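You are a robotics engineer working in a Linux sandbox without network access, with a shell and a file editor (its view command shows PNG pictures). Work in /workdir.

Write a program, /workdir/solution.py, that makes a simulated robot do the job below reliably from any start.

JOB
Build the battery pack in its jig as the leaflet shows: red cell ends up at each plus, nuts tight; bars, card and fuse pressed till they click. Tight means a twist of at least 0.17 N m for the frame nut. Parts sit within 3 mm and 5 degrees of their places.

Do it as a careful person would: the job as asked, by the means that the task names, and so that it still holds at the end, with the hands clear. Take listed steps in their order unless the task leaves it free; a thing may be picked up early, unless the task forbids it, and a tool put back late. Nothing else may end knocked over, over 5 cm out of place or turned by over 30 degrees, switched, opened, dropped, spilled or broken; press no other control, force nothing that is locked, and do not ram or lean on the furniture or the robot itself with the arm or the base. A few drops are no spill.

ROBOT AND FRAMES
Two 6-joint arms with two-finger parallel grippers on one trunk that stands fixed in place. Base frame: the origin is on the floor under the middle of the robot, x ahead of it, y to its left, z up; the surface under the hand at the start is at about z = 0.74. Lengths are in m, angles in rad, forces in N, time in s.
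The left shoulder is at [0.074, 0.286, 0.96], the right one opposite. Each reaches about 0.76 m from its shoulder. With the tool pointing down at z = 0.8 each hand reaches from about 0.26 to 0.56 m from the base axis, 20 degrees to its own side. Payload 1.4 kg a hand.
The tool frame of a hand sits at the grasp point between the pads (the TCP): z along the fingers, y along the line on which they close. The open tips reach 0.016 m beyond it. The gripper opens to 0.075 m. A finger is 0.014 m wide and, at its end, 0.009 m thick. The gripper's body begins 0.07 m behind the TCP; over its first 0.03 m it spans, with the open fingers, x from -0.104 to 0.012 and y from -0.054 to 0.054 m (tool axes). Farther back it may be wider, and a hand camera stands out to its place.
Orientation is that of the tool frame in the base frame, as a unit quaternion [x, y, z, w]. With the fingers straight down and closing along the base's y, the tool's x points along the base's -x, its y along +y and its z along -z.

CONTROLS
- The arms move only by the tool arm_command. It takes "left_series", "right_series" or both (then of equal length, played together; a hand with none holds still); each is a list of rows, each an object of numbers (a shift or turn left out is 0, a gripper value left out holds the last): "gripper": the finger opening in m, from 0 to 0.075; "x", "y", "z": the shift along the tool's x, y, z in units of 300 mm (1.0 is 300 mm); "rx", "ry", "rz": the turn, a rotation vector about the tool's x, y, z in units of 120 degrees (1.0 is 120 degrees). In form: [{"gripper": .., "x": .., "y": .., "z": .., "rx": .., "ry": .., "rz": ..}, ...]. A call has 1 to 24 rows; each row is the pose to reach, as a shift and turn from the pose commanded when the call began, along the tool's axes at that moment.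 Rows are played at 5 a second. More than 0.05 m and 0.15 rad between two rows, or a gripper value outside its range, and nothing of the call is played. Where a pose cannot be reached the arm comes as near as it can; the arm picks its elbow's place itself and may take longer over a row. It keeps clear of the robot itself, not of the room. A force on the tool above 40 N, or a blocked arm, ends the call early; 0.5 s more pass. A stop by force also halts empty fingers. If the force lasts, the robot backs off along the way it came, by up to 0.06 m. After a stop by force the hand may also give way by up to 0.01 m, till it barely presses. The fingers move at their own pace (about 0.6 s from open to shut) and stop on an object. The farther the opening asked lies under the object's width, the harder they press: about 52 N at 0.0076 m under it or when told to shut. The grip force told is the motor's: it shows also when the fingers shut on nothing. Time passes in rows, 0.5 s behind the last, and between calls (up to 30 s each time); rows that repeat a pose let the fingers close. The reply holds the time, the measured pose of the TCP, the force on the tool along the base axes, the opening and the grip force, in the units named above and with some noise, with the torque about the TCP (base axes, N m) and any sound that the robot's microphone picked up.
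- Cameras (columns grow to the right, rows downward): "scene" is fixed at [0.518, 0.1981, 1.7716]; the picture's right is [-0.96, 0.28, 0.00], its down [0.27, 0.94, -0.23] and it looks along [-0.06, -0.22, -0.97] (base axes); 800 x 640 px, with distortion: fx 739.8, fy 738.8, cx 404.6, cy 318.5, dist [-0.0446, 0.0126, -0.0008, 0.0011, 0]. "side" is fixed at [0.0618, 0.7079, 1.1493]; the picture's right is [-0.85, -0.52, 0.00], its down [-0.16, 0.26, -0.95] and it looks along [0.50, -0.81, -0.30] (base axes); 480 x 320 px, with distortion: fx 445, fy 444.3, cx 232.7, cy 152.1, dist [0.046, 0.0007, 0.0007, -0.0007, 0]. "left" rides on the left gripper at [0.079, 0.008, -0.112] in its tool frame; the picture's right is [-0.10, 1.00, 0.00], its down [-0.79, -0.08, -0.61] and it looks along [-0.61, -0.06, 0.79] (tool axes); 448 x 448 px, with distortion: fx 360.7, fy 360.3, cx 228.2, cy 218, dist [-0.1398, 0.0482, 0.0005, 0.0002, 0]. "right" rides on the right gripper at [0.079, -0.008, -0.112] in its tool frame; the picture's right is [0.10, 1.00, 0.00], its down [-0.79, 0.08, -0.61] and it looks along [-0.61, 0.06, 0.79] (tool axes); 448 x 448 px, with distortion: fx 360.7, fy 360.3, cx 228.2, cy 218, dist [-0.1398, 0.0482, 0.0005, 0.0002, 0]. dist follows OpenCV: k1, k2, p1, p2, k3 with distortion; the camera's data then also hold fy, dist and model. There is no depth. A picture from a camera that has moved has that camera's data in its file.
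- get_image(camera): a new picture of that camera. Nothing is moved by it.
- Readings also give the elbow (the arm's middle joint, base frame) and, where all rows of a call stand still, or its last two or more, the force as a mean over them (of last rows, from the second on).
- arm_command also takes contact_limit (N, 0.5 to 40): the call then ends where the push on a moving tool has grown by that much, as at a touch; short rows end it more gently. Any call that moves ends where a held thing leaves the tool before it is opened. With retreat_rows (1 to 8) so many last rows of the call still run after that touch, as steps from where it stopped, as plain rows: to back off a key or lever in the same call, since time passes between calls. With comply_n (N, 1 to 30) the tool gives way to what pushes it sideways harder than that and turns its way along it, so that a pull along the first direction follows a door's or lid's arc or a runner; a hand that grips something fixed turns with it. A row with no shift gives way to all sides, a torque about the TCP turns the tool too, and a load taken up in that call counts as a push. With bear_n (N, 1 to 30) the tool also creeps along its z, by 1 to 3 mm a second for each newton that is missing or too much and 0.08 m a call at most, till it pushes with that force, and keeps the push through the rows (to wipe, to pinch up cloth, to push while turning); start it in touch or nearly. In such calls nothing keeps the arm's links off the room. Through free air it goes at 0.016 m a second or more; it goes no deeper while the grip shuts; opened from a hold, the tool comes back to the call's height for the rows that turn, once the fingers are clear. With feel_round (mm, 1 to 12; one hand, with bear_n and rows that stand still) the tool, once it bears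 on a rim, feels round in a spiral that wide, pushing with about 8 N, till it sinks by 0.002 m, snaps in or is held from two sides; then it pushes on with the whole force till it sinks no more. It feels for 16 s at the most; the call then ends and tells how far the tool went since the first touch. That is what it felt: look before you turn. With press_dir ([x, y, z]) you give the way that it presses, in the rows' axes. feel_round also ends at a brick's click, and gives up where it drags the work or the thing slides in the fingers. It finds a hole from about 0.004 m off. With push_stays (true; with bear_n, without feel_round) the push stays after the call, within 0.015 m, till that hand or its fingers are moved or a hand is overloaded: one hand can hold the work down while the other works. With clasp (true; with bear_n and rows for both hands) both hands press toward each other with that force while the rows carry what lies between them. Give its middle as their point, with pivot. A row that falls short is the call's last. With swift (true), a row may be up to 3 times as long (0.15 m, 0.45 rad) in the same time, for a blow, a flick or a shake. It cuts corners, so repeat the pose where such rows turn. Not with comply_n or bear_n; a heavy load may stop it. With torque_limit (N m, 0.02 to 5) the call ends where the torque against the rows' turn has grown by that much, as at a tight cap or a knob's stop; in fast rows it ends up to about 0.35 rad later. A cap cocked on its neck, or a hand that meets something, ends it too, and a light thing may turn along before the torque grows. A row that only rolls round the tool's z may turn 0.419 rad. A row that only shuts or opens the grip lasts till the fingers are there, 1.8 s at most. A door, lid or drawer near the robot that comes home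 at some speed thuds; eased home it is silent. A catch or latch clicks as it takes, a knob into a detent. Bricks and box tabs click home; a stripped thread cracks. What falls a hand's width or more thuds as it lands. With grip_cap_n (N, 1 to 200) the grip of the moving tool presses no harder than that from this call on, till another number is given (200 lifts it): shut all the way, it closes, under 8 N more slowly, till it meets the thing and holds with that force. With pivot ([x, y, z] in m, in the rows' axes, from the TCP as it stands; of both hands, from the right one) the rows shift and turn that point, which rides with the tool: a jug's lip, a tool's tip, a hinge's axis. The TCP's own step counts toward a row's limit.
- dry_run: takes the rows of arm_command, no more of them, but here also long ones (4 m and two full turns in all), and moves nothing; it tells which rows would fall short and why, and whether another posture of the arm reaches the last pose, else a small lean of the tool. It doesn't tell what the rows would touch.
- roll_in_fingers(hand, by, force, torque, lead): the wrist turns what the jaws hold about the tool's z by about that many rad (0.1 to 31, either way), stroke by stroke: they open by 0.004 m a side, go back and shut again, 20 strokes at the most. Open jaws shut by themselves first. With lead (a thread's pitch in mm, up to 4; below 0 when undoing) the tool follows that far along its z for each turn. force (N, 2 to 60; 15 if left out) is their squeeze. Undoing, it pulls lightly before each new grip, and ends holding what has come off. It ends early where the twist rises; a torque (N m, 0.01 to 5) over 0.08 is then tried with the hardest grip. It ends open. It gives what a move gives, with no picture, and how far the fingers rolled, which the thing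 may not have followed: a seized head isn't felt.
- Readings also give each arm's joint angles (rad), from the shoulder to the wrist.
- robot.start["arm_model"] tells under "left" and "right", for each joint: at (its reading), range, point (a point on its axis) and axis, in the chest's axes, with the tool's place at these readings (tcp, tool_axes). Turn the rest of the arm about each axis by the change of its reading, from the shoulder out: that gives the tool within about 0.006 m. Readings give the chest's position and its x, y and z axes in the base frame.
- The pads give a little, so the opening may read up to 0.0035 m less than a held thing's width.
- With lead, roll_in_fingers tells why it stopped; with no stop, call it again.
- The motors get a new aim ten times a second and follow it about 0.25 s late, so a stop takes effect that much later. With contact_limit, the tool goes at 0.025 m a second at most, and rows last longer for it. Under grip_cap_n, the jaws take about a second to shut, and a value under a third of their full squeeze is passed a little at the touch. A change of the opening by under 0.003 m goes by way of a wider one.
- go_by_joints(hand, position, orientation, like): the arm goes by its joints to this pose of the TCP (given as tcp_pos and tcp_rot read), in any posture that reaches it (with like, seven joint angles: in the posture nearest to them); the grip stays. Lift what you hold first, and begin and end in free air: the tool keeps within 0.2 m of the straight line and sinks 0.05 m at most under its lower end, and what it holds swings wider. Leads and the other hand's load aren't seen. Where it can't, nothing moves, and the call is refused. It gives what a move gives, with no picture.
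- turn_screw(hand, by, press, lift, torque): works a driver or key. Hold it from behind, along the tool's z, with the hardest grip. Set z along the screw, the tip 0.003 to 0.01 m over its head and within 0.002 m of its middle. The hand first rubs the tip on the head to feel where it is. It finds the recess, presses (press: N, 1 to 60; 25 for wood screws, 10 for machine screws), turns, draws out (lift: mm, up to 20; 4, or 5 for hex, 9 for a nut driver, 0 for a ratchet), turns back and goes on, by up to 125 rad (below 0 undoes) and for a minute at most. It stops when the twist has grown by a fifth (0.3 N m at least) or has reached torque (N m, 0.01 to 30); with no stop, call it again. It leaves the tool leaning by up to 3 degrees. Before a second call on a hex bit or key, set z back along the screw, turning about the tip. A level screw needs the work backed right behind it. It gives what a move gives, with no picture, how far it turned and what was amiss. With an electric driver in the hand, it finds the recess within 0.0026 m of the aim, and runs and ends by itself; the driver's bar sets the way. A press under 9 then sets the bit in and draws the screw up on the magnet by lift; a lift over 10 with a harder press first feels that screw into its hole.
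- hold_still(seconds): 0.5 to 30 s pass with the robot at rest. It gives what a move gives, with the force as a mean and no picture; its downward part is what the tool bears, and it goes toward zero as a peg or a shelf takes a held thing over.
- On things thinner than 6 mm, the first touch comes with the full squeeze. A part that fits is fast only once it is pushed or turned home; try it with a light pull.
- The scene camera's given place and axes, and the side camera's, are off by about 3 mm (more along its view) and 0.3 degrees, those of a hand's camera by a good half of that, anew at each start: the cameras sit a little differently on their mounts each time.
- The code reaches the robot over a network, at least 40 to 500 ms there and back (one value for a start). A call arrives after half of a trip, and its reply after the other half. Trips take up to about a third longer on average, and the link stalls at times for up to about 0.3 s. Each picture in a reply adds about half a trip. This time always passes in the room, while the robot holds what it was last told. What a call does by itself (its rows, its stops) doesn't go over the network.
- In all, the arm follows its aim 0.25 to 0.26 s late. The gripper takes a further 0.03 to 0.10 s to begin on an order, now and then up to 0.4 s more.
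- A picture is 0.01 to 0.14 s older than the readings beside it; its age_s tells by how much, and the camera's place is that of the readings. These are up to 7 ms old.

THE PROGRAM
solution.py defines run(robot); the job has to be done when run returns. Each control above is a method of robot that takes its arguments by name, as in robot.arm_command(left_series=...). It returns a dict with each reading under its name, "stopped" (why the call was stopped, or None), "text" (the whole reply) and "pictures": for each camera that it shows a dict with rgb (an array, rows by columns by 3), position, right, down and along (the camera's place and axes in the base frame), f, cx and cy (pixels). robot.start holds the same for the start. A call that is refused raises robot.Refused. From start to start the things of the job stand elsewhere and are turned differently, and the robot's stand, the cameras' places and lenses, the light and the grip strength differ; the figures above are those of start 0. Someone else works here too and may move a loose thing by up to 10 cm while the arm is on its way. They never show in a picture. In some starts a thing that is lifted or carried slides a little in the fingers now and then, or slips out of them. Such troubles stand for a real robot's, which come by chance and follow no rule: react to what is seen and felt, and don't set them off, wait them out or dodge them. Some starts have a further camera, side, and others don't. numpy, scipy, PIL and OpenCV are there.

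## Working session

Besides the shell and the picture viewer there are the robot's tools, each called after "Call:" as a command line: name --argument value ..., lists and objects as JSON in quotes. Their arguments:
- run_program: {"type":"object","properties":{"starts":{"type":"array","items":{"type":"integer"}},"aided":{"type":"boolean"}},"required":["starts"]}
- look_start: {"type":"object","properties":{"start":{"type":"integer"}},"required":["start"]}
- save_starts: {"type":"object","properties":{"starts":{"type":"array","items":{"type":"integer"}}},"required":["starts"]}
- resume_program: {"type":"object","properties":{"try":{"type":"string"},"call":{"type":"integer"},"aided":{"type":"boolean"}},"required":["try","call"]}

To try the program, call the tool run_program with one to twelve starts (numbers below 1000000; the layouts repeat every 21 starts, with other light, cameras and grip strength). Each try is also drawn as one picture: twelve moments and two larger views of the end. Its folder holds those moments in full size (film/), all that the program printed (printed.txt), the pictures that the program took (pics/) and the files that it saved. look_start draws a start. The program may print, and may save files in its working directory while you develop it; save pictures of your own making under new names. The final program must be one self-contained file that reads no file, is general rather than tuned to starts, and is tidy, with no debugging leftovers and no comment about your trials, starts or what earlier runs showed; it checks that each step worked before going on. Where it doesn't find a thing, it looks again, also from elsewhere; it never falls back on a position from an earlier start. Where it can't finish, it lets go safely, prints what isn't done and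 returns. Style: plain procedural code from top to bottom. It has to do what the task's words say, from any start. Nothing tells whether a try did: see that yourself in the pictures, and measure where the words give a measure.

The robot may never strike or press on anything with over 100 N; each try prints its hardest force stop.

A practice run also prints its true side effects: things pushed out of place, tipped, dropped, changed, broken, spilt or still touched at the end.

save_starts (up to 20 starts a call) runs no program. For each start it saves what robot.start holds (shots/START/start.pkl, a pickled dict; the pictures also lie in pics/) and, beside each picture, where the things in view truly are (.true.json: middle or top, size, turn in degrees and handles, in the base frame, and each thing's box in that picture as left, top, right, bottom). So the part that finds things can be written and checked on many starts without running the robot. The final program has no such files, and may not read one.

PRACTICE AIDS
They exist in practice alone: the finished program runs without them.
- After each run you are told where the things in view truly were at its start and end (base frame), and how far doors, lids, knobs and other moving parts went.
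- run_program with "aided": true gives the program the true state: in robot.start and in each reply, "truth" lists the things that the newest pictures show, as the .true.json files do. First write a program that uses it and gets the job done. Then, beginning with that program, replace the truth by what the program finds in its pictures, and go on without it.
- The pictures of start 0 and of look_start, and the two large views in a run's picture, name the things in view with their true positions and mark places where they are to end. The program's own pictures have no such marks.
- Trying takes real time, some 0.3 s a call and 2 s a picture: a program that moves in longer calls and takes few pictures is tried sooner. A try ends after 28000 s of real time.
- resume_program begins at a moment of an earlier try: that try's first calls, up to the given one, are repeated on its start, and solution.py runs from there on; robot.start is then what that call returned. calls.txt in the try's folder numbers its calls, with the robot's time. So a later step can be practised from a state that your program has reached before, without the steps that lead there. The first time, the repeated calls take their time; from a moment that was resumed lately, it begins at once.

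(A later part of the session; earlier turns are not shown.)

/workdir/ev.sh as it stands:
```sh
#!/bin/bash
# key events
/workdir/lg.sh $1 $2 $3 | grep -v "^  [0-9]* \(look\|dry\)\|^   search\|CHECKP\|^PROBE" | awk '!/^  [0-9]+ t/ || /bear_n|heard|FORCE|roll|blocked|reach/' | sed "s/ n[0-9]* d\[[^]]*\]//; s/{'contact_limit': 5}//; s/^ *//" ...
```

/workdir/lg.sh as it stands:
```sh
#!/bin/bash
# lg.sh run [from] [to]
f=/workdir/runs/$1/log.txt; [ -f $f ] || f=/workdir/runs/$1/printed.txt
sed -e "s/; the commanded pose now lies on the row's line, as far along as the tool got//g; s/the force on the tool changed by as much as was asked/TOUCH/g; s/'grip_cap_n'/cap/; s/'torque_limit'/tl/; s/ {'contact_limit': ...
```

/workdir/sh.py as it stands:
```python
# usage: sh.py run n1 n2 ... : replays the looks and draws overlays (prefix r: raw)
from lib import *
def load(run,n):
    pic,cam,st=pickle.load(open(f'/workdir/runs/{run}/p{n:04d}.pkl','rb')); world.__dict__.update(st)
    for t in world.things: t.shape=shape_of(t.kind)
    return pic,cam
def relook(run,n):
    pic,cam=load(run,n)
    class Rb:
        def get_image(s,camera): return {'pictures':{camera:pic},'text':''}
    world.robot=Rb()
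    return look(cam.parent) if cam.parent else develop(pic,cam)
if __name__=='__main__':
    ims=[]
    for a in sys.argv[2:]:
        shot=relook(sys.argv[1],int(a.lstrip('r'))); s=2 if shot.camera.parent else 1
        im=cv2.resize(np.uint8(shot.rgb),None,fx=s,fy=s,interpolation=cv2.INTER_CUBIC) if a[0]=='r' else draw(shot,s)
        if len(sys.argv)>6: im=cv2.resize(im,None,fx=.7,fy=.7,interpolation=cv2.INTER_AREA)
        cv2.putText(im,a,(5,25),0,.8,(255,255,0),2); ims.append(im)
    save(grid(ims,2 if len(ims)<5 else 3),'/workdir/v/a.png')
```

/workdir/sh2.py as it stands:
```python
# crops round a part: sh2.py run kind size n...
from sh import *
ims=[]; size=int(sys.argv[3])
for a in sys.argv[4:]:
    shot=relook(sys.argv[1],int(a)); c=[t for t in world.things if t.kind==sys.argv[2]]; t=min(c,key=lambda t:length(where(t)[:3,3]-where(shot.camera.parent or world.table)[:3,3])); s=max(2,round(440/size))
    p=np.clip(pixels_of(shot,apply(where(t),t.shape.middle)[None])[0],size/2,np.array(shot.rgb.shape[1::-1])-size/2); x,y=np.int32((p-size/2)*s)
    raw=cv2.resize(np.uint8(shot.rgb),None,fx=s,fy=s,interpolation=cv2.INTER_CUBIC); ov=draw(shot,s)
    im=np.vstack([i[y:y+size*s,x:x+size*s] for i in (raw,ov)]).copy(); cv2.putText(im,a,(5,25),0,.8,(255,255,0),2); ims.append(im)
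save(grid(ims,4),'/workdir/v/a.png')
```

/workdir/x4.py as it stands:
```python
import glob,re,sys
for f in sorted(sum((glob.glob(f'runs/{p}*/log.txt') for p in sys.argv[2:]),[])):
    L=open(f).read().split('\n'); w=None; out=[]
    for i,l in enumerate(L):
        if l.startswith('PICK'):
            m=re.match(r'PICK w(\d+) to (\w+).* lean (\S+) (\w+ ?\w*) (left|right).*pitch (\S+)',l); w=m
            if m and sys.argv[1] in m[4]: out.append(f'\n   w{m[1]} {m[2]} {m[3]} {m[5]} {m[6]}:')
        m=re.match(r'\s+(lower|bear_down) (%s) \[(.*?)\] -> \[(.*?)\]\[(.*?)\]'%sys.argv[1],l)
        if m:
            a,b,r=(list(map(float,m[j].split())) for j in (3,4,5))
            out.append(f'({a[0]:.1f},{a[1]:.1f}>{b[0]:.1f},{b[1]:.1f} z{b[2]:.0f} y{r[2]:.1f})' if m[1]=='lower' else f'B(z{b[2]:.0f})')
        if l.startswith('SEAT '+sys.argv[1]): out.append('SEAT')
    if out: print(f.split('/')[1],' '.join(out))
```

```bash
cd /workdir && python x4.py fuse 024 029 030 031 | grep -v "w9 \|w8 \|w6 \| node " | cut -c1-520; sed -n 60,80p src/b_parts.py
```

```text
024_start107 (-0.9,-1.0>-0.3,0.5 z10 y0.0) (-0.3,0.5>0.8,0.4 z11 y-0.1) (-1.6,0.1>-1.1,0.7 z11 y-0.0) (-1.1,0.7>-0.3,0.6 z11 y-0.1) (-0.5,-1.3>2.2,-0.2 z11 y-0.2) (2.2,-0.2>3.0,-0.2 z11 y-0.2) (-0.9,1.5>-1.4,1.6 z11 y0.1) (-1.4,1.6>-0.4,1.6 z11 y0.0) (-1.0,-1.1>0.2,-0.5 z11 y-0.1) (0.2,-0.5>0.8,0.6 z11 y-0.1) (-3.4,-0.4>-1.7,-0.0 z11 y-0.3) (-1.7,-0.0>-0.8,-0.3 z11 y-0.3) (2.1,0.0>2.8,0.8 z12 y0.2) (2.8,0.8>4.3,2.1 z11 y0.2) (-1.6,0.5>-1.0,1.7 z11 y0.1) (-1.0,1.7>1.1,1.2 z11 y-0.1) (0.6,-2.1>1.1,0.0 z11 y0.3) (1.1,
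024_start109 (-0.7,0.3>-0.5,0.3 z4 y0.1) (-0.1,-0.1>-0.3,0.2 z0 y0.2) (-0.4,-0.4>-0.4,-0.9 z0 y-0.3) (-0.8,-0.2>2.9,-1.2 z11 y0.3) (2.9,-1.2>2.6,-0.6 z11 y0.3) (-2.0,0.6>-2.1,0.2 z6 y0.5) (-2.1,0.2>-1.9,0.2 z6 y0.3) B(z0) SEAT
024_start112 (-0.6,1.6>-0.9,1.6 z-0 y-0.1) (-0.6,-0.4>-0.6,-1.3 z11 y-0.4) (-0.6,-1.3>-0.6,-1.2 z11 y-0.5) (-2.0,-0.3>-1.2,1.1 z10 y-0.3) (-1.2,1.1>-0.8,1.0 z10 y-0.4) (0.2,-1.2>0.7,0.4 z9 y-0.1) (0.7,0.4>1.1,0.4 z8 y0.1) B(z-1) SEAT
024_start113 SEAT
024_start114 (-0.2,-1.3>0.2,-0.8 z0 y0.2) (-0.3,0.2>3.1,-0.4 z6 y-0.7) (3.1,-0.4>3.0,-0.4 z6 y-0.5) B(z-0) SEAT
024_start117 (1.6,1.0>1.6,0.5 z-0 y-0.4) (-0.5,0.2>-0.0,1.2 z11 y-0.0) (-0.0,1.2>0.0,2.2 z11 y-0.3) (-1.9,-0.1>1.6,0.5 z10 y-0.9) (1.6,0.5>2.1,0.1 z9 y-1.0) (1.1,0.1>4.2,2.2 z11 y-0.2) (4.2,2.2>3.1,3.0 z11 y0.0) (-0.6,1.7>0.2,1.3 z11 y-0.3) (0.2,1.3>0.1,1.3 z11 y-0.5) (-0.7,-1.3>0.8,-1.0 z11 y-0.5) (0.8,-1.0>0.8,-0.8 z11 y-0.6) (-3.5,-0.2>-1.6,0.4 z11 y-0.3) (-1.6,0.4>-2.1,0.6 z11 y-0.1) (1.9,0.4>3.3,1.5 z11 y-0.1) (3.3,1.5>4.2,1.8 z12 y0.0) (-1.5,2.5>0.1,2.6 z11 y-0.1) (0.1,2.6>0.3,3.0 z11 y-0.3) (0.6,-1.2>2.7,-0.
024_start120 (-0.1,0.1>0.3,-1.3 z0 y0.1) (-0.4,0.1>0.2,0.7 z9 y-0.1) (0.2,0.7>0.6,0.7 z7 y-0.3) B(z-2) SEAT
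024_start124 (0.0,-0.0>0.2,-0.9 z2 y-0.1) (-1.5,-0.2>-1.3,-0.2 z0 y-0.1) (-1.4,1.0>0.1,-0.1 z8 y0.2) (0.1,-0.1>-0.3,-1.0 z7 y0.2) B(z-1) SEAT
029_start126 
   w29 holder 0.28 right -5/85: 
   w29 holder 0.00 right 45/45: 
   w29 holder 0.00 right 55/55: 
   w29 holder -0.28 right 25/25: 
   w29 holder 0.00 right 55/55: 
   w29 holder 0.00 right 40/40: 
   w29 holder -0.28 right 25/25: 
   w29 holder 0.00 right 55/55: 
029_start127 
   w29 holder 0.00 right -25/65: (-0.7,0.7>1.4,-1.6 z11 y-0.7) (-2.2,2.0>0.6,1.0 z6 y-0.4) B(z-0) SEAT
029_start128 
   w29 holder 0.00 right 50/-40: (-0.7,0.4>1.5,1.1 z11 y-0.2) (-0.4,-1.4>2.3,-2.0 z1 y-0.6) 
   w29 holder 0.00 right 55/-35: 
   w29 holder 0.00 right 70/-20: (-0.3,0.1>0.7,0.9 z4 y0.1) B(z-1) SEAT
029_start130 
   w29 holder 0.00 left -25/65: (-1.1,-0.1>8.5,-2.8 z12 y1.8) (-1.6,-0.7>3.1,-3.4 z11 y0.8) (0.8,0.3>5.6,-2.9 z11 y0.9) (-0.5,1.2>3.6,-0.5 z11 y0.8) (-1.5,-0.3>4.7,-3.5 z11 y0.9) (-3.1,-0.2>-1.8,1.0 z7 y0.4) B(z-0) SEAT
029_start131 
   w29 holder 0.28 right -10/80: 
   w29 holder 0.00 right 50/50: 
   w29 holder -0.28 right 25/25: 
   w29 holder 0.00 right 50/50: 
   w29 holder -0.28 right 35/35: 
   w29 holder 0.00 right 60/60: 
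   w29 holder 0.00 right 38/40: 
   w29 holder -0.28 right 15/15: 
029_start134 
   w29 card -0.28 right -25/65: (-1.8,0.1>0.7,-0.9 z7 y-0.0) (-2.5,0.1>-1.4,0.0 z11 y0.1) (-0.6,0.4>0.8,0.1 z6 y0.0) 
029_start135 
   w29 holder 0.00 right -25/65: (-0.8,-0.4>2.2,-0.2 z7 y-0.5)
029_start139 
   w29 holder 0.00 right -25/65: (-0.8,-0.0>1.9,0.3 z11 y-0.3) (-1.9,-0.2>2.0,0.5 z12 y-0.7) (1.1,0.1>2.8,0.7 z11 y-0.5) (-1.0,1.1>3.2,2.2 z12 y-1.0) (-1.4,-0.9>2.2,0.0 z10 y-0.9) (-3.4,0.2>-0.1,0.4 z11 y-0.5) (1.5,-0.3>8.2,3.3 z12 y-0.4) (-1.9,1.2>0.1,2.5 z11 y-0.3) (1.0,-1.1>7.6,1.0 z12 y-1.1) (-1.5,-0.7>-0.7,-1.0 z6 y-0.4) B(z1) SEAT
030_start147 
   w29 holder 0.00 right -20/70: (-0.8,0.0>-0.2,0.4 z11 y-0.3) B(z5) (-1.1,0.6>-1.4,1.3 z8 y-0.0) B(z1) (-0.2,-0.3>2.7,0.0 z9 y-0.1) B(z1) SEAT
030_start151 
   w29 holder 0.00 left -25/65: (0.5,0.2>1.5,-0.6 z9 y0.1) B(z2) (-0.0,-1.2>-0.1,-2.2 z8 y-0.0) B(z1) SEAT
030_start155 
   w29 card -0.28 right -20/70: (-1.2,0.1>2.0,-0.9 z7 y-0.3) 
030_start160 
   w29 holder 0.00 right -25/65: (0.1,0.8>0.9,0.7 z10 y-0.3) B(z3) (-0.9,0.1>-0.3,0.4 z9 y-0.3) B(z0) SEAT
030_start161 
   w29 card 0.28 right -25/65: (-2.0,-0.4>0.4,-0.4 z7 y0.3) 
030_start176 
   w29 card -0.28 right -15/75: (-1.7,-0.1>1.0,-0.6 z8 y0.2) 
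030_start182 
   w29 card 0.28 right -20/70: (-2.0,1.3>1.7,-0.1 z8 y0.0) (-1.4,-0.7>-1.2,-1.0 z10 y-0.0) (0.2,0.1>0.4,0.5 z10 y0.1) (-1.5,1.5>-0.6,0.2 z11 y0.0) (-0.5,-1.3>0.0,-1.8 z10 y0.0) (-4.2,0.0>-0.5,-0.8 z10 y-0.1) (0.4,0.6>-0.4,0.4 z11 y0.1) (-3.6,1.9>-0.6,0.9 z11 y-0.0) (-0.1,-1.6>0.4,-0.4 z10 y0.1) (-3.0,-1.6>-0.9,-3.3 z10 y-0.3) (0.0,1.4>1.1,1.6 z10 y0.3) (-4.7,-0.2>-3.0,-0.7 z10 y0.1) (3.1,-0.4>2.7,-0.1 z7 y-0.2) (-0.9,-0.1>-0.3,-0.5 z10 y0.3) (-0.5,1.3>0.4,1.2 z1 y0.6) 
   w29 card 0.28 right -25/65: (-1.7,-0.3>-0.3,-0.6 z10 y0.0) (-2.7,0.4>-1.1,0.1 z10 y0.3)
030_start197 
   w29 card -0.28 right -20/70: (-1.3,-0.1>1.0,-2.0 z8 y0.1) (-3.2,-0.0>1.2,-1.2 z7 y-0.2) 
030_start218 
   w29 card -0.28 right -25/65: (-2.4,-0.3>0.6,1.1 z7 y0.2) (-3.0,0.1>0.5,-1.6 z6 y-0.2) 
030_start224 
   w29 card 0.28 right -20/70: (-1.4,0.4>0.3,-0.3 z7 y0.1) 
031_start168 
   w28 holder 0.00 right -20/69: (-0.7,2.6>2.2,2.6 z13 y-0.7) B(z13) (0.2,0.4>1.5,-0.1 z8 y-0.2) (-3.5,-2.7>-1.1,-1.8 z12 y-0.5) B(z10) (0.6,0.5>2.0,0.9 z8 y-0.5) (-2.3,2.4>0.6,4.2 z13 y-0.2) B(z12) (0.2,0.7>2.1,0.9 z7 y-0.3) (-1.6,2.6>0.9,3.4 z14 y-0.3) B(z13) (0.5,2.0>2.8,0.7 z8 y-0.7) B(z3) SEAT
031_start172 
   w28 holder 0.00 left -25/64: (-1.1,2.0>0.3,1.9 z12 y0.4) B(z5) (0.1,1.0>0.1,1.0 z4 y-0.0) (-3.0,-1.3>-2.5,-0.1 z6 y-0.3) B(z3) (-0.2,-0.2>-0.4,-0.3 z4 y0.1) (-2.3,2.6>0.3,4.6 z10 y1.0) B(z10) (0.2,3.8>1.0,3.9 z9 y0.5) (0.6,2.6>6.4,1.6 z20 y2.1) B(z19) (0.6,-0.7>6.3,-2.7 z20 y1.3) (-0.9,2.5>1.9,2.9 z14 y0.8)
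031_start181 
   w28 holder 0.00 right -25/65: (-0.4,-2.2>0.3,-3.3 z12 y-0.4) B(z12) (-0.7,-0.1>0.7,1.2 z11 y-0.4) (-2.9,2.8>-0.3,2.6 z10 y-0.6) B(z11) (-0.1,-1.4>2.1,-1.0 z11 y-0.7) (-1.6,-2.9>0.7,-3.4 z12 y-0.3) B(z11) (0.3,2.6>0.5,3.2 z11 y0.2) (-1.7,-2.9>0.5,-3.0 z12 y-0.3) B(z7) (1.6,1.4>3.5,0.9 z5 y-0.5) (-1.1,-1.9>5.4,-1.2 z12 y-1.4) B(z6) (3.9,1.3>4.6,1.1 z6 y-0.7) B(z-1) SEAT
031_start185 
   w28 holder 0.00 right -25/64: (-1.2,2.0>0.4,2.1 z12 y-0.1) B(z12) (0.1,1.0>3.8,0.1 z8 y-1.1) (-3.0,-2.8>-0.6,-0.8 z10 y-0.3) B(z11) (1.7,0.4>1.1,0.1 z7 y0.1) (-2.0,2.6>1.2,2.4 z12 y-0.5) B(z13) (0.1,1.0>2.6,-0.0 z12 y-0.4) (-2.0,2.7>0.6,3.8 z13 y-0.3) B(z12) (-0.3,1.6>1.5,0.5 z12 y-0.2) (-1.0,2.4>1.1,3.6 z12 y-0.3) B(z12) (-0.1,4.8>2.6,3.1 z12 y-0.1) (-3.4,2.3>-0.2,3.3 z13 y-0.3) B(z12) (-1.3,2.5>0.1,0.6 z11 y0.2) (-1.9,2.9>1.0,2.9 z13 y-0.4) B(z12) (-1.7,2.5>0.9,0.5 z12 y-0.4) (0.9,2.7>4.3,2.8 z12 y-0.6) B(z12)
   w28 holder 0.00 right 10/50: 
   w28 holder 0.00 left -25/65: (-2.0,2.1>0.0,3.7 z12 y0.7) B(z8) (0.1,-0.6>0.9,-0.8 z6 y-0.2) B(z-0) SEAT
031_start245 
   w28 card 0.28 right -20/70: (-2.5,2.5>-0.8,3.2 z12 y0.8) B(z10) (-2.2,0.1>-2.0,-1.4 z9 y-0.2) (-1.6,2.2>-0.3,2.2 z12 y1.0) B(z6) (0.3,-0.0>2.2,1.1 z6 y0.4) 
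031_start260 
   w28 card -0.28 right -20/70: (-2.9,3.5>-1.9,3.2 z13 y0.8) B(z10) (-1.5,-1.1>-1.9,-2.3 z10 y-0.7) (-1.1,2.4>0.2,2.2 z12 y0.7) B(z7) (1.8,-1.7>4.6,-2.0 z8 y0.0) (-3.4,2.3>0.3,1.3 z12 y0.9) B(z7) (5.0,-2.4>5.1,-1.7 z7 y1.7) (-2.7,2.6>-2.1,2.8 z13 y0.6) B(z13) (-0.6,2.0>-1.1,1.4 z12 y-0.5) (0.1,2.2>0.1,3.6 z16 y1.1) B(z16) (-2.4,0.9>-2.3,-0.1 z15 y-0.2) (-0.6,0.5>0.8,0.6 z-1 y0.4) 
   w28 card -0.28 right -15/75: (-2.0,3.6>-1.1,2.9 z13 y0.8) B(z8) (1.0,-0.0>2.6,0.8 z8 y0.6) 
031_start266 
   w28 card 0.28 right -25/65: (-2.3,2.4>-1.4,2.3 z12 y1.0) B(z11) (-3.0,-1.8>0.3,-3.3 z5 y-0.5) (-1.3,2.0>0.2,1.4 z9 y0.8) B(z6) (0.3,0.0>0.3,1.3 z6 y0.1) 
031_start281 
   w28 card -0.28 right -15/75: (-2.8,2.3>0.8,2.0 z10 y1.0) B(z6) (1.4,-0.7>2.3,-0.1 z6 y0.8) (-2.4,-2.6>-1.9,-3.1 z12 y-1.1) B(z9) (0.9,0.3>1.0,-0.2 z8 y-0.1) (-2.4,-3.0>-1.2,-3.8 z10 y-0.7) B(z8) (-0.2,-1.6>-0.5,-2.5 z8 y-0.7) (-1.9,-2.8>-1.3,-3.4 z11 y-0.3) B(z12) (2.0,-0.4>1.0,-1.0 z0 y-0.2) (-2.5,-2.8>-0.2,-3.2 z10 y-0.9) B(z8) (0.2,-1.8>-0.2,-2.5 z8 y-0.2) (-2.7,-2.1>-0.5,-2.0 z10 y-0.8) B(z9) (0.8,-0.0>0.1,-0.4 z8 y-0.2) (-1.8,-2.4>-0.0,-3.0 z9 y-0.0) B(z0) (1.6,1.2>1.3,0.5 z-0 y-0.5) (-2.9,-2.1>-2.9,-2.3 z1
031_start287 
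   w28 card 0.28 right -20/70: (-2.9,2.6>-2.0,3.6 z12 y1.1) B(z10) (-0.3,-0.6>1.3,-2.1 z6 y-0.2) 
    "nut": [rod(0, 0, 11.75, (5.9, 15.7), "brass"), rod(0, 0, 6.8, (0, 5.9)), rod(0, 0, 3.8, skin(15.7))],
    "blue bar": bar(2, "blue"),
    "yellow bar": bar(4, "yellow"),
    "red bar": bar(2, "red"),
    "card": [box(1.05, 30.3, (0, 38.2), "green"), box((1.05, 3.5), 27.5, (16.8, 37.4)),
             box(skin(-1.05), 26.4, (0, 9.1))]
    + [box((-3.1, -1.05), (y - 3.95, y + 3.95), (19.3, 29.4)) for y in (-20.2, -8.1, 8.1, 20.2)],
    "fuse": [box(4.35, 14.2, (11.2, 30.6), "orange")]
    + [box(0.5, (b * 4.7, b * 11.5), (0, 11.2), "silver") for b in BOTH],
}


def is_round(kind):
    return kind.endswith(("cell", "nut"))


def is_print(solid):
    return min(solid.high - solid.low) < 0.5


def outline_of(solid):
```

```bash
cd /workdir && grep -c "passed its limit" runs/02[4-9]*/log.txt runs/03*/log.txt | grep -v ":0"; W=190 ./ev.sh 031_start281 | sed -n 70,112p
```

```text
runs/024_start109/log.txt:1
runs/024_start112/log.txt:1
runs/029_start130/log.txt:1
runs/029_start131/log.txt:1
runs/029_start133/log.txt:2
runs/029_start137/log.txt:5
runs/031_start260/log.txt:4
runs/031_start266/log.txt:42
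223 t395 l got[0.7 0.6 -3.7] F[-0.5 -0.3 0.8] gap0.1 TOUCH heard: snap TOUCH
SEAT card 250 real 830
PICK w28 to card rack lean -0.28 fuse right at[379.2 -303.1 740.2] cost 29.3 legs 1 pitch -15/75 pad[7.6 0 22.0]
PUT fuse [443.7 -439.0 741.2]
AIM [-1.8 0] 12.2
lower fuse [-2.8 2.3 16.4] -> [0.8 2.0 10.1][5.1 15.5 1.0]
244 t438 r got[0.7 -3.6 -4.0] F[0.9 1.4 -3.3] gap27.3 {'bear_n': 3} 
bear_down fuse [0.8 2.0 10.1] -> [1.7 -0.9 6.3][6.2 15.3 1.1]
lower fuse [1.4 -0.7 8.6] -> [2.3 -0.1 6.1][-0.7 14.6 0.8]
SLID fuse 1.4
in? True fuse out 8.6 [2.1 0.2 7.6][-0.7 17.7 0.8]
FETCH fuse 0.12
PUT fuse [443.5 -438.8 741.2]
AIM [-1.8 0] 12.2
lower fuse [-2.4 -2.6 15.9] -> [-1.9 -3.1 12.5][-5.9 15.5 -1.1]
270 t477 r got[1.5 1.8 -4.6] F[1.6 -0.5 4.3] gap27.8 {'bear_n': 3} 
bear_down fuse [-1.9 -3.1 12.5] -> [0.9 -1.8 8.6][-7.1 15.2 -0.6]
lower fuse [0.9 0.3 8.6] -> [1.0 -0.2 8.0][-0.3 15.7 -0.1]
in? True fuse out 8.9 [-0.5 -0.8 8.1][-0.3 16.5 -0.1]
FETCH fuse 0.12
PUT fuse [443.4 -438.8 741.2]
AIM [-1.8 0] 12.2
SLID fuse 6.0
lower fuse [-2.4 -3.0 16.2] -> [-1.2 -3.8 10.5][-6.0 15.6 -0.7]
297 t516 r got[0.3 2.6 -3.7] F[0.6 -1.2 4.1] gap27.9 {'bear_n': 3} 
bear_down fuse [-1.2 -3.8 10.5] -> [-0.4 -2.4 7.7][-6.9 15.7 -0.9]
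lower fuse [-0.2 -1.6 7.7] -> [-0.5 -2.5 8.1][-0.6 15.9 -0.7]
in? True fuse out 8.5 [-1.1 -2.4 7.6][-0.6 16.6 -0.6]
FETCH fuse 0.12
PUT fuse [443.4 -438.9 741.1]
AIM [-1.8 0] 11.2
lower fuse [-1.9 -2.8 15.4] -> [-1.3 -3.4 10.7][-5.9 -0.2 -0.3]
328 t560 r got[0.2 2.1 -0.3] F[0.4 -0.3 5.0] gap27.7 {'bear_n': 3} 
bear_down fuse [-1.3 -3.4 10.7] -> [4.1 -1.9 11.6][-7.3 -1.5 0.2]
lower fuse [2.0 -0.4 12.4] -> [1.0 -1.0 0.5][-0.3 -0.4 -0.2]
in? True fuse out 0.7 [1.3 0.2 0.6][0.0 -0.6 -0.1]
FETCH fuse 0.12
PUT fuse [443.3 -438.9 741.0]
AIM [-1.8 0] 12.2
lower fuse [-2.5 -2.8 15.4] -> [-0.2 -3.2 10.0][-6.1 15.4 -0.9]
356 t600 r got[0.0 2.1 -2.0] F[0.4 -0.6 4.8] gap28.1 {'bear_n': 3} 
bear_down fuse [-0.2 -3.2 10.0] -> [0.2 -1.8 8.4][-7.0 15.5 -0.5]
lower fuse [0.2 -1.8 8.0] -> [-0.2 -2.5 8.1][-0.5 15.9 -0.2]
```

```bash
cd /workdir && W=170 ./ev.sh 031_start171 | grep -v "AIM" | cut -c1-170 | sed -n 1,90p
```

```text
PICK w56 to jig lean 0.00 holder left at[497.7 89.7 739.5] cost 0.6 legs 1 pitch 20/20 pad[0.0 0 11.0]
lower holder [-0.1 1.5 9.3] -> [-0.3 1.0 1.0][-0.2 -0.3 0.1]
in? True holder out 1.5 [0.6 0.8 1.0][-0.2 -0.3 0.1]
in? True holder out 0.8 [0.5 0.7 0.6][0 0.2 0]
SEAT hold 217 real 563
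PICK w61 to holder lean 0.00 card right at[495.9 -357.0 743.5] cost 10.2 legs 1 pitch 49/50 pad[-7.0 0 34.0]
lower card [-0.4 -2.2 17.0] -> [0.3 -2.5 15.0][-2.9 -0.7 0]
134 t342 r got[3.0 2.3 -5.3] F[-4.0 -0.8 8.8] gap58.8 {'bear_n': 3} 
bear_down card [0.3 -2.5 15.0] -> [2.4 1.7 8.8][-3.8 -1.3 0.1]
lower card [1.5 0.5 9.5] -> [1.7 -0.2 5.2][-0.2 -0.3 -0.3]
TRIAL card edge roll 0.05 aim -0.6 n138 h 5.4 5.5 [3.5 -0.9 5.4][-0.1 -0.4 -0.1]
lower card [-2.7 -2.6 16.6] -> [2.8 0.9 15.9][-2.1 -1.5 -0.7]
148 t366 r got[3.4 4.2 -2.8] F[-4.0 -3.0 9.5] gap58.8 {'bear_n': 3} 
bear_down card [2.8 0.9 15.9] -> [8.5 4.3 14.6][-2.4 -3.4 -1.4]
lower card [-2.9 -3.0 12.2] -> [-4.3 -3.8 3.6][-1.3 1.3 0.2]
TRIAL card edge roll 0.05 aim -3.0 n155 h 4.3 3.7 [-5.8 -4.3 3.0][-1.0 1.4 0.3]
lower card [-1.8 -2.8 16.1] -> [-2.3 -3.7 6.7][-3.3 0 0.3]
164 t396 r got[1.7 4.8 -11.5] F[-10.1 -2.5 15.0] gap58.8 {'bear_n': 3} 
bear_down card [-2.3 -3.7 6.7] -> [0.4 2.8 -2.8][-3.4 -1.7 0]
lower card [-1.6 2.2 -4.1] -> [-1.0 2.4 -1.2][0.4 0.6 0.7]
SLID card 1.4
in? False card out -0.1 [-6.3 2.7 -0.5][0.4 6.0 0.9]
lower card [-0.8 -2.9 17.2] -> [4.3 -0.2 13.0][-1.8 -1.5 -0.4]
182 t426 r got[2.6 3.4 -1.9] F[-5.5 -2.6 11.1] gap58.8 {'bear_n': 3} 
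bear_down card [4.3 -0.2 13.0] -> [8.2 3.6 12.6][-1.6 -3.1 -1.5]
lower card [-1.5 -0.7 10.2] -> [-4.2 -3.4 -1.7][-1.1 1.2 0.7]
in? False card out -0.8 [-4.8 -2.8 -1.4][-1.2 0.9 0.8]
lower card [-3.0 -2.5 15.7] -> [-3.2 -2.6 7.8][-3.2 -0.1 -0.2]
195 t450 r got[-0.1 4.1 -9.6] F[-0.1 -0.4 -0.7] gap58.8 {'bear_n': 3} 
bear_down card [-3.2 -2.6 7.8] -> [-3.1 1.4 -1.8][-3.6 -0.5 -0.2]
lower card [-3.5 1.9 -2.4] -> [-3.7 1.7 -2.2][-2.6 0.2 0.3]
SLID card 1.4
in? False card out 2.1 [-4.7 2.2 0.8][-2.5 1.3 0.6]
SLID card 1.4
TROUBLE the card has shifted too far in the fingers
CLEAR HANDS
PUT card [425.2 -59.8 740.5]
TROUBLE the card slipped out of the fingers
LOSE card [425.8 -61.7 777.7]
DRAG True card right [551.8 -65.0 742.5] shift [-66.7 44.4 0] z [ 0.06  0.34 -0.94] x [-0.16 -0.93 -0.34]
TROUBLE the card is not where it was
CLEAR HANDS
LOSE card [535.1 -64.9 742.8]
TROUBLE the card cannot be reached
CLEAR HANDS
DRAG True card right [551.8 -65.0 742.9] shift [-66.7 44.4 0] z [ 0.    0.34 -0.94] x [-0.   -0.94 -0.34]
TROUBLE the card is not where it was
CLEAR HANDS
LOSE card [550.0 -87.0 743.1]
TROUBLE the card cannot be reached
CLEAR HANDS
DRAG True card right [551.7 -65.0 743.1] shift [-66.7 44.4 0] z [-0.06  0.34 -0.94] x [ 0.16 -0.93 -0.34]
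238 t657 r got[-54.8 45.0 -2.0] F[4.6 -0.4 6.8] gap0.1 {'bear_n': 6} 
DRAG False card right [503.6 -23.3 745.2] shift [-28.0 0 0] z [ 0.01  0.34 -0.94] x [-0.03 -0.94 -0.34]
FETCH card 0.12
LOSE card [486.2 -21.8 743.1]
TROUBLE the fingers missed the card
CLEAR HANDS
hold 217, CAP real 1504
```

```bash
cd /workdir && W=200 ./lg.sh 031_start171 150 200 | grep look; OMP_NUM_THREADS=1 python sh2.py 031_start171 card 240 138 155 169 188; W=220 ./lg.sh 031_start281 246 262
```

```text
  155 look r hand [1.3 -0.6 -0.7 -0.2 -0.3 0.2] card 0.81/0.92[-0.4 0 0 0 0.4 0]
  158 look r hand [0.2 -1.2 -0.5 0.2 0 0.2] holder 0.80/0.54[1.4 0.3 0 0 0 0.1] card 0.52/0.86[-0.3 0 0 0 0.3 0]
  160 look r hand [0 -0.3 0.2 0.1 0 0.1] card 0.50/0.90[-0.3 0 0 0 0.3 0]
  170 look r hand [0.9 0.4 -1.1 -0.2 0 -0.1] holder 0.78/0.34[-0.8 0.2 0.1 0 -0.1 0.1] card 0.82/0.93[-4.5 0.1 0.8 0.1 5.4 0]
  172 look r hand [0.2 -0.2 -0.1 0 0 -0.1] holder 0.73/0.55[0.7 0.1 0 0 0.1 -0.1] card 0.56/0.91[-1.4 0 -0.4 0 1.2 0]
  174 look r hand [-0.5 -1.0 0.3 0.2 -0.1 0.2] card 0.65/0.91[-1.1 0 -0.2 0 1.1 0]
  187 look r hand [0.2 0.6 -0.6 0 -0.1 -0.2] card 0.57/0.90[0 0 0 0 -0.3 0.1]
  189 look r hand [0.4 -0.6 -0.4 0.1 0 0.1] card 0.59/0.92[-0.5 0 0.3 0 1.2 0]
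  191 look r hand [-0.5 -0.8 0 0.2 0 0.2] card 0.59/0.92[-0.8 0 0.2 0 1.4 0]
  198 look r hand [0.0 0.6 -1.0 -0.1 -0.1 -0.1] card 0.66/0.77[-0.3 0 2.5 0.1 1.1 0]
  200 look r hand [0.4 0.1 -0.4 0 -0.1 0.1] card 0.60/0.88[-5.5 0 -2.3 0.1 7.2 0.1]
  246 t441 r n5 d[0 0 -5.8] got[0.3 0 -2.6] F[-1.9 -0.7 0.5] gap27.3 TOUCH TOUCH
  247 t442 r n3 d[0 0 -3.2] got[0.2 0.5 0] F[-0.2 0.2 -1.0] gap27.3 {'contact_limit': 7} TOUCH TOUCH
      lower fuse [1.4 -0.7 8.6] -> [2.3 -0.1 6.1][-0.7 14.6 0.8]
      SLID fuse 1.4
  248 look r hand [-0.8 0.4 -0.5 0 0.1 0.1] fuse 0.88/0.57[0.2 0 0.6 0.1 -3.1 0]
      in? True fuse out 8.6 [2.1 0.2 7.6][-0.7 17.7 0.8]
  249 t445 r n3 d[0.0 0 0] got[0.4 -1.5 -0.8] F[0.0 0.1 -1.2] gap34.7  
  250 t446 r n3 d[0.0 0 25.1] got[0.6 -0.7 24.6] F[0.8 -0.4 -1.4] gap34.7  
  251 look r hand [-0.2 0.6 -0.6 -0.1 0 0] fuse 0.98/0.86[0.1 -0.1 0.5 0.1 0.7 0]
FETCH fuse 0.12
  253 t452 r n7 d[3.1 2.7 15.7] got[3.8 3.6 15.9] F[-2.5 0.6 0.3] gap43.4  
  254 look r hand [1.1 -1.1 -0.4 0 0.2 0.2] fuse 0.96/0.59[-1.0 -0.2 0 0 1.3 -0.5]
  255 t454 r n4 d[0.9 1.1 -20.5] got[0.3 1.3 -21.3] F[0.2 -1.3 0.6] gap43.4  
  256 look r hand [0.4 -0.1 -0.3 0 0.1 0] 
  257 t456 r n3 d[0.8 -0.3 -19.6] got[0.4 -1.1 -19.6] F[0.2 0.6 1.5] gap43.4  
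  258 t458 r n3 d[0 0 0] got[-0.2 1.2 -0.2] F[-3.2 0.9 4.3] gap28.0  
  259 t459 r n4 d[0.0 0 40.1] got[1.3 -0.9 38.1] F[0.1 0 -2.3] gap28.0  
  260 look r hand [1.0 0.6 0 -0.2 0.1 0] fuse 0.79/0.84[-0.3 1.3 0.1 2.7 0.2 -1.2]
PUT fuse [443.5 -438.8 741.2]
  261 t462 r n5 d[7.9 -1.5 -6.6] got[7.7 0.4 -4.7] F[-3.5 0.1 0.3] gap28.0  
    AIM [-1.8 0] 12.2
  262 look r hand [1.0 -0.7 0 0 0.2 0.3] fuse 0.85/0.82[0.2 0 0.3 0.1 -0.5 -0.1]Traceback (most recent call last):
  File "/workdir/sh2.py", line 5, in <module>
    shot=relook(sys.argv[1],int(a)); c=[t for t in world.things if t.kind==sys.argv[2]]; t=min(c,key=lambda t:length(where(t)[:3,3]-where(shot.camera.parent or world.table)[:3,3])); s=max(2,round(440/size))
  File "/workdir/sh.py", line 8, in relook
    pic,cam=load(run,n)
            ~~~~^^^^^^^
  File "/workdir/sh.py", line 4, in load
    pic,cam,st=pickle.load(open(f'/workdir/runs/{run}/p{n:04d}.pkl','rb')); world.__dict__.update(st)
                           ~~~~^^^^^^^^^^^^^^^^^^^^^^^^^^^^^^^^^^^^^^^^^^
FileNotFoundError: [Errno 2] No such file or directory: '/workdir/runs/031_start171/p0169.pkl'
```

View /workdir/v/a.png

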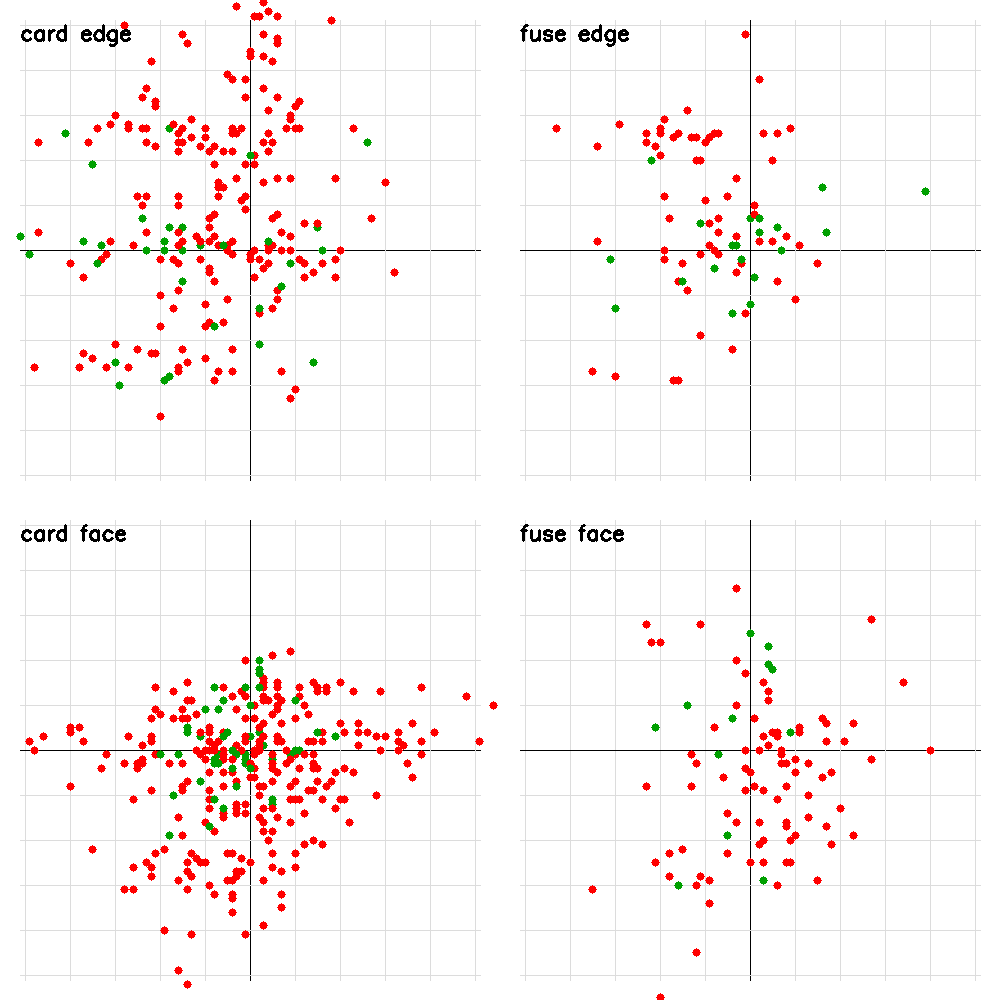

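```bash
cd /workdir && OMP_NUM_THREADS=1 python sh2.py 031_start171 card 300 158 170 187 200
```

```text
(no output)
```

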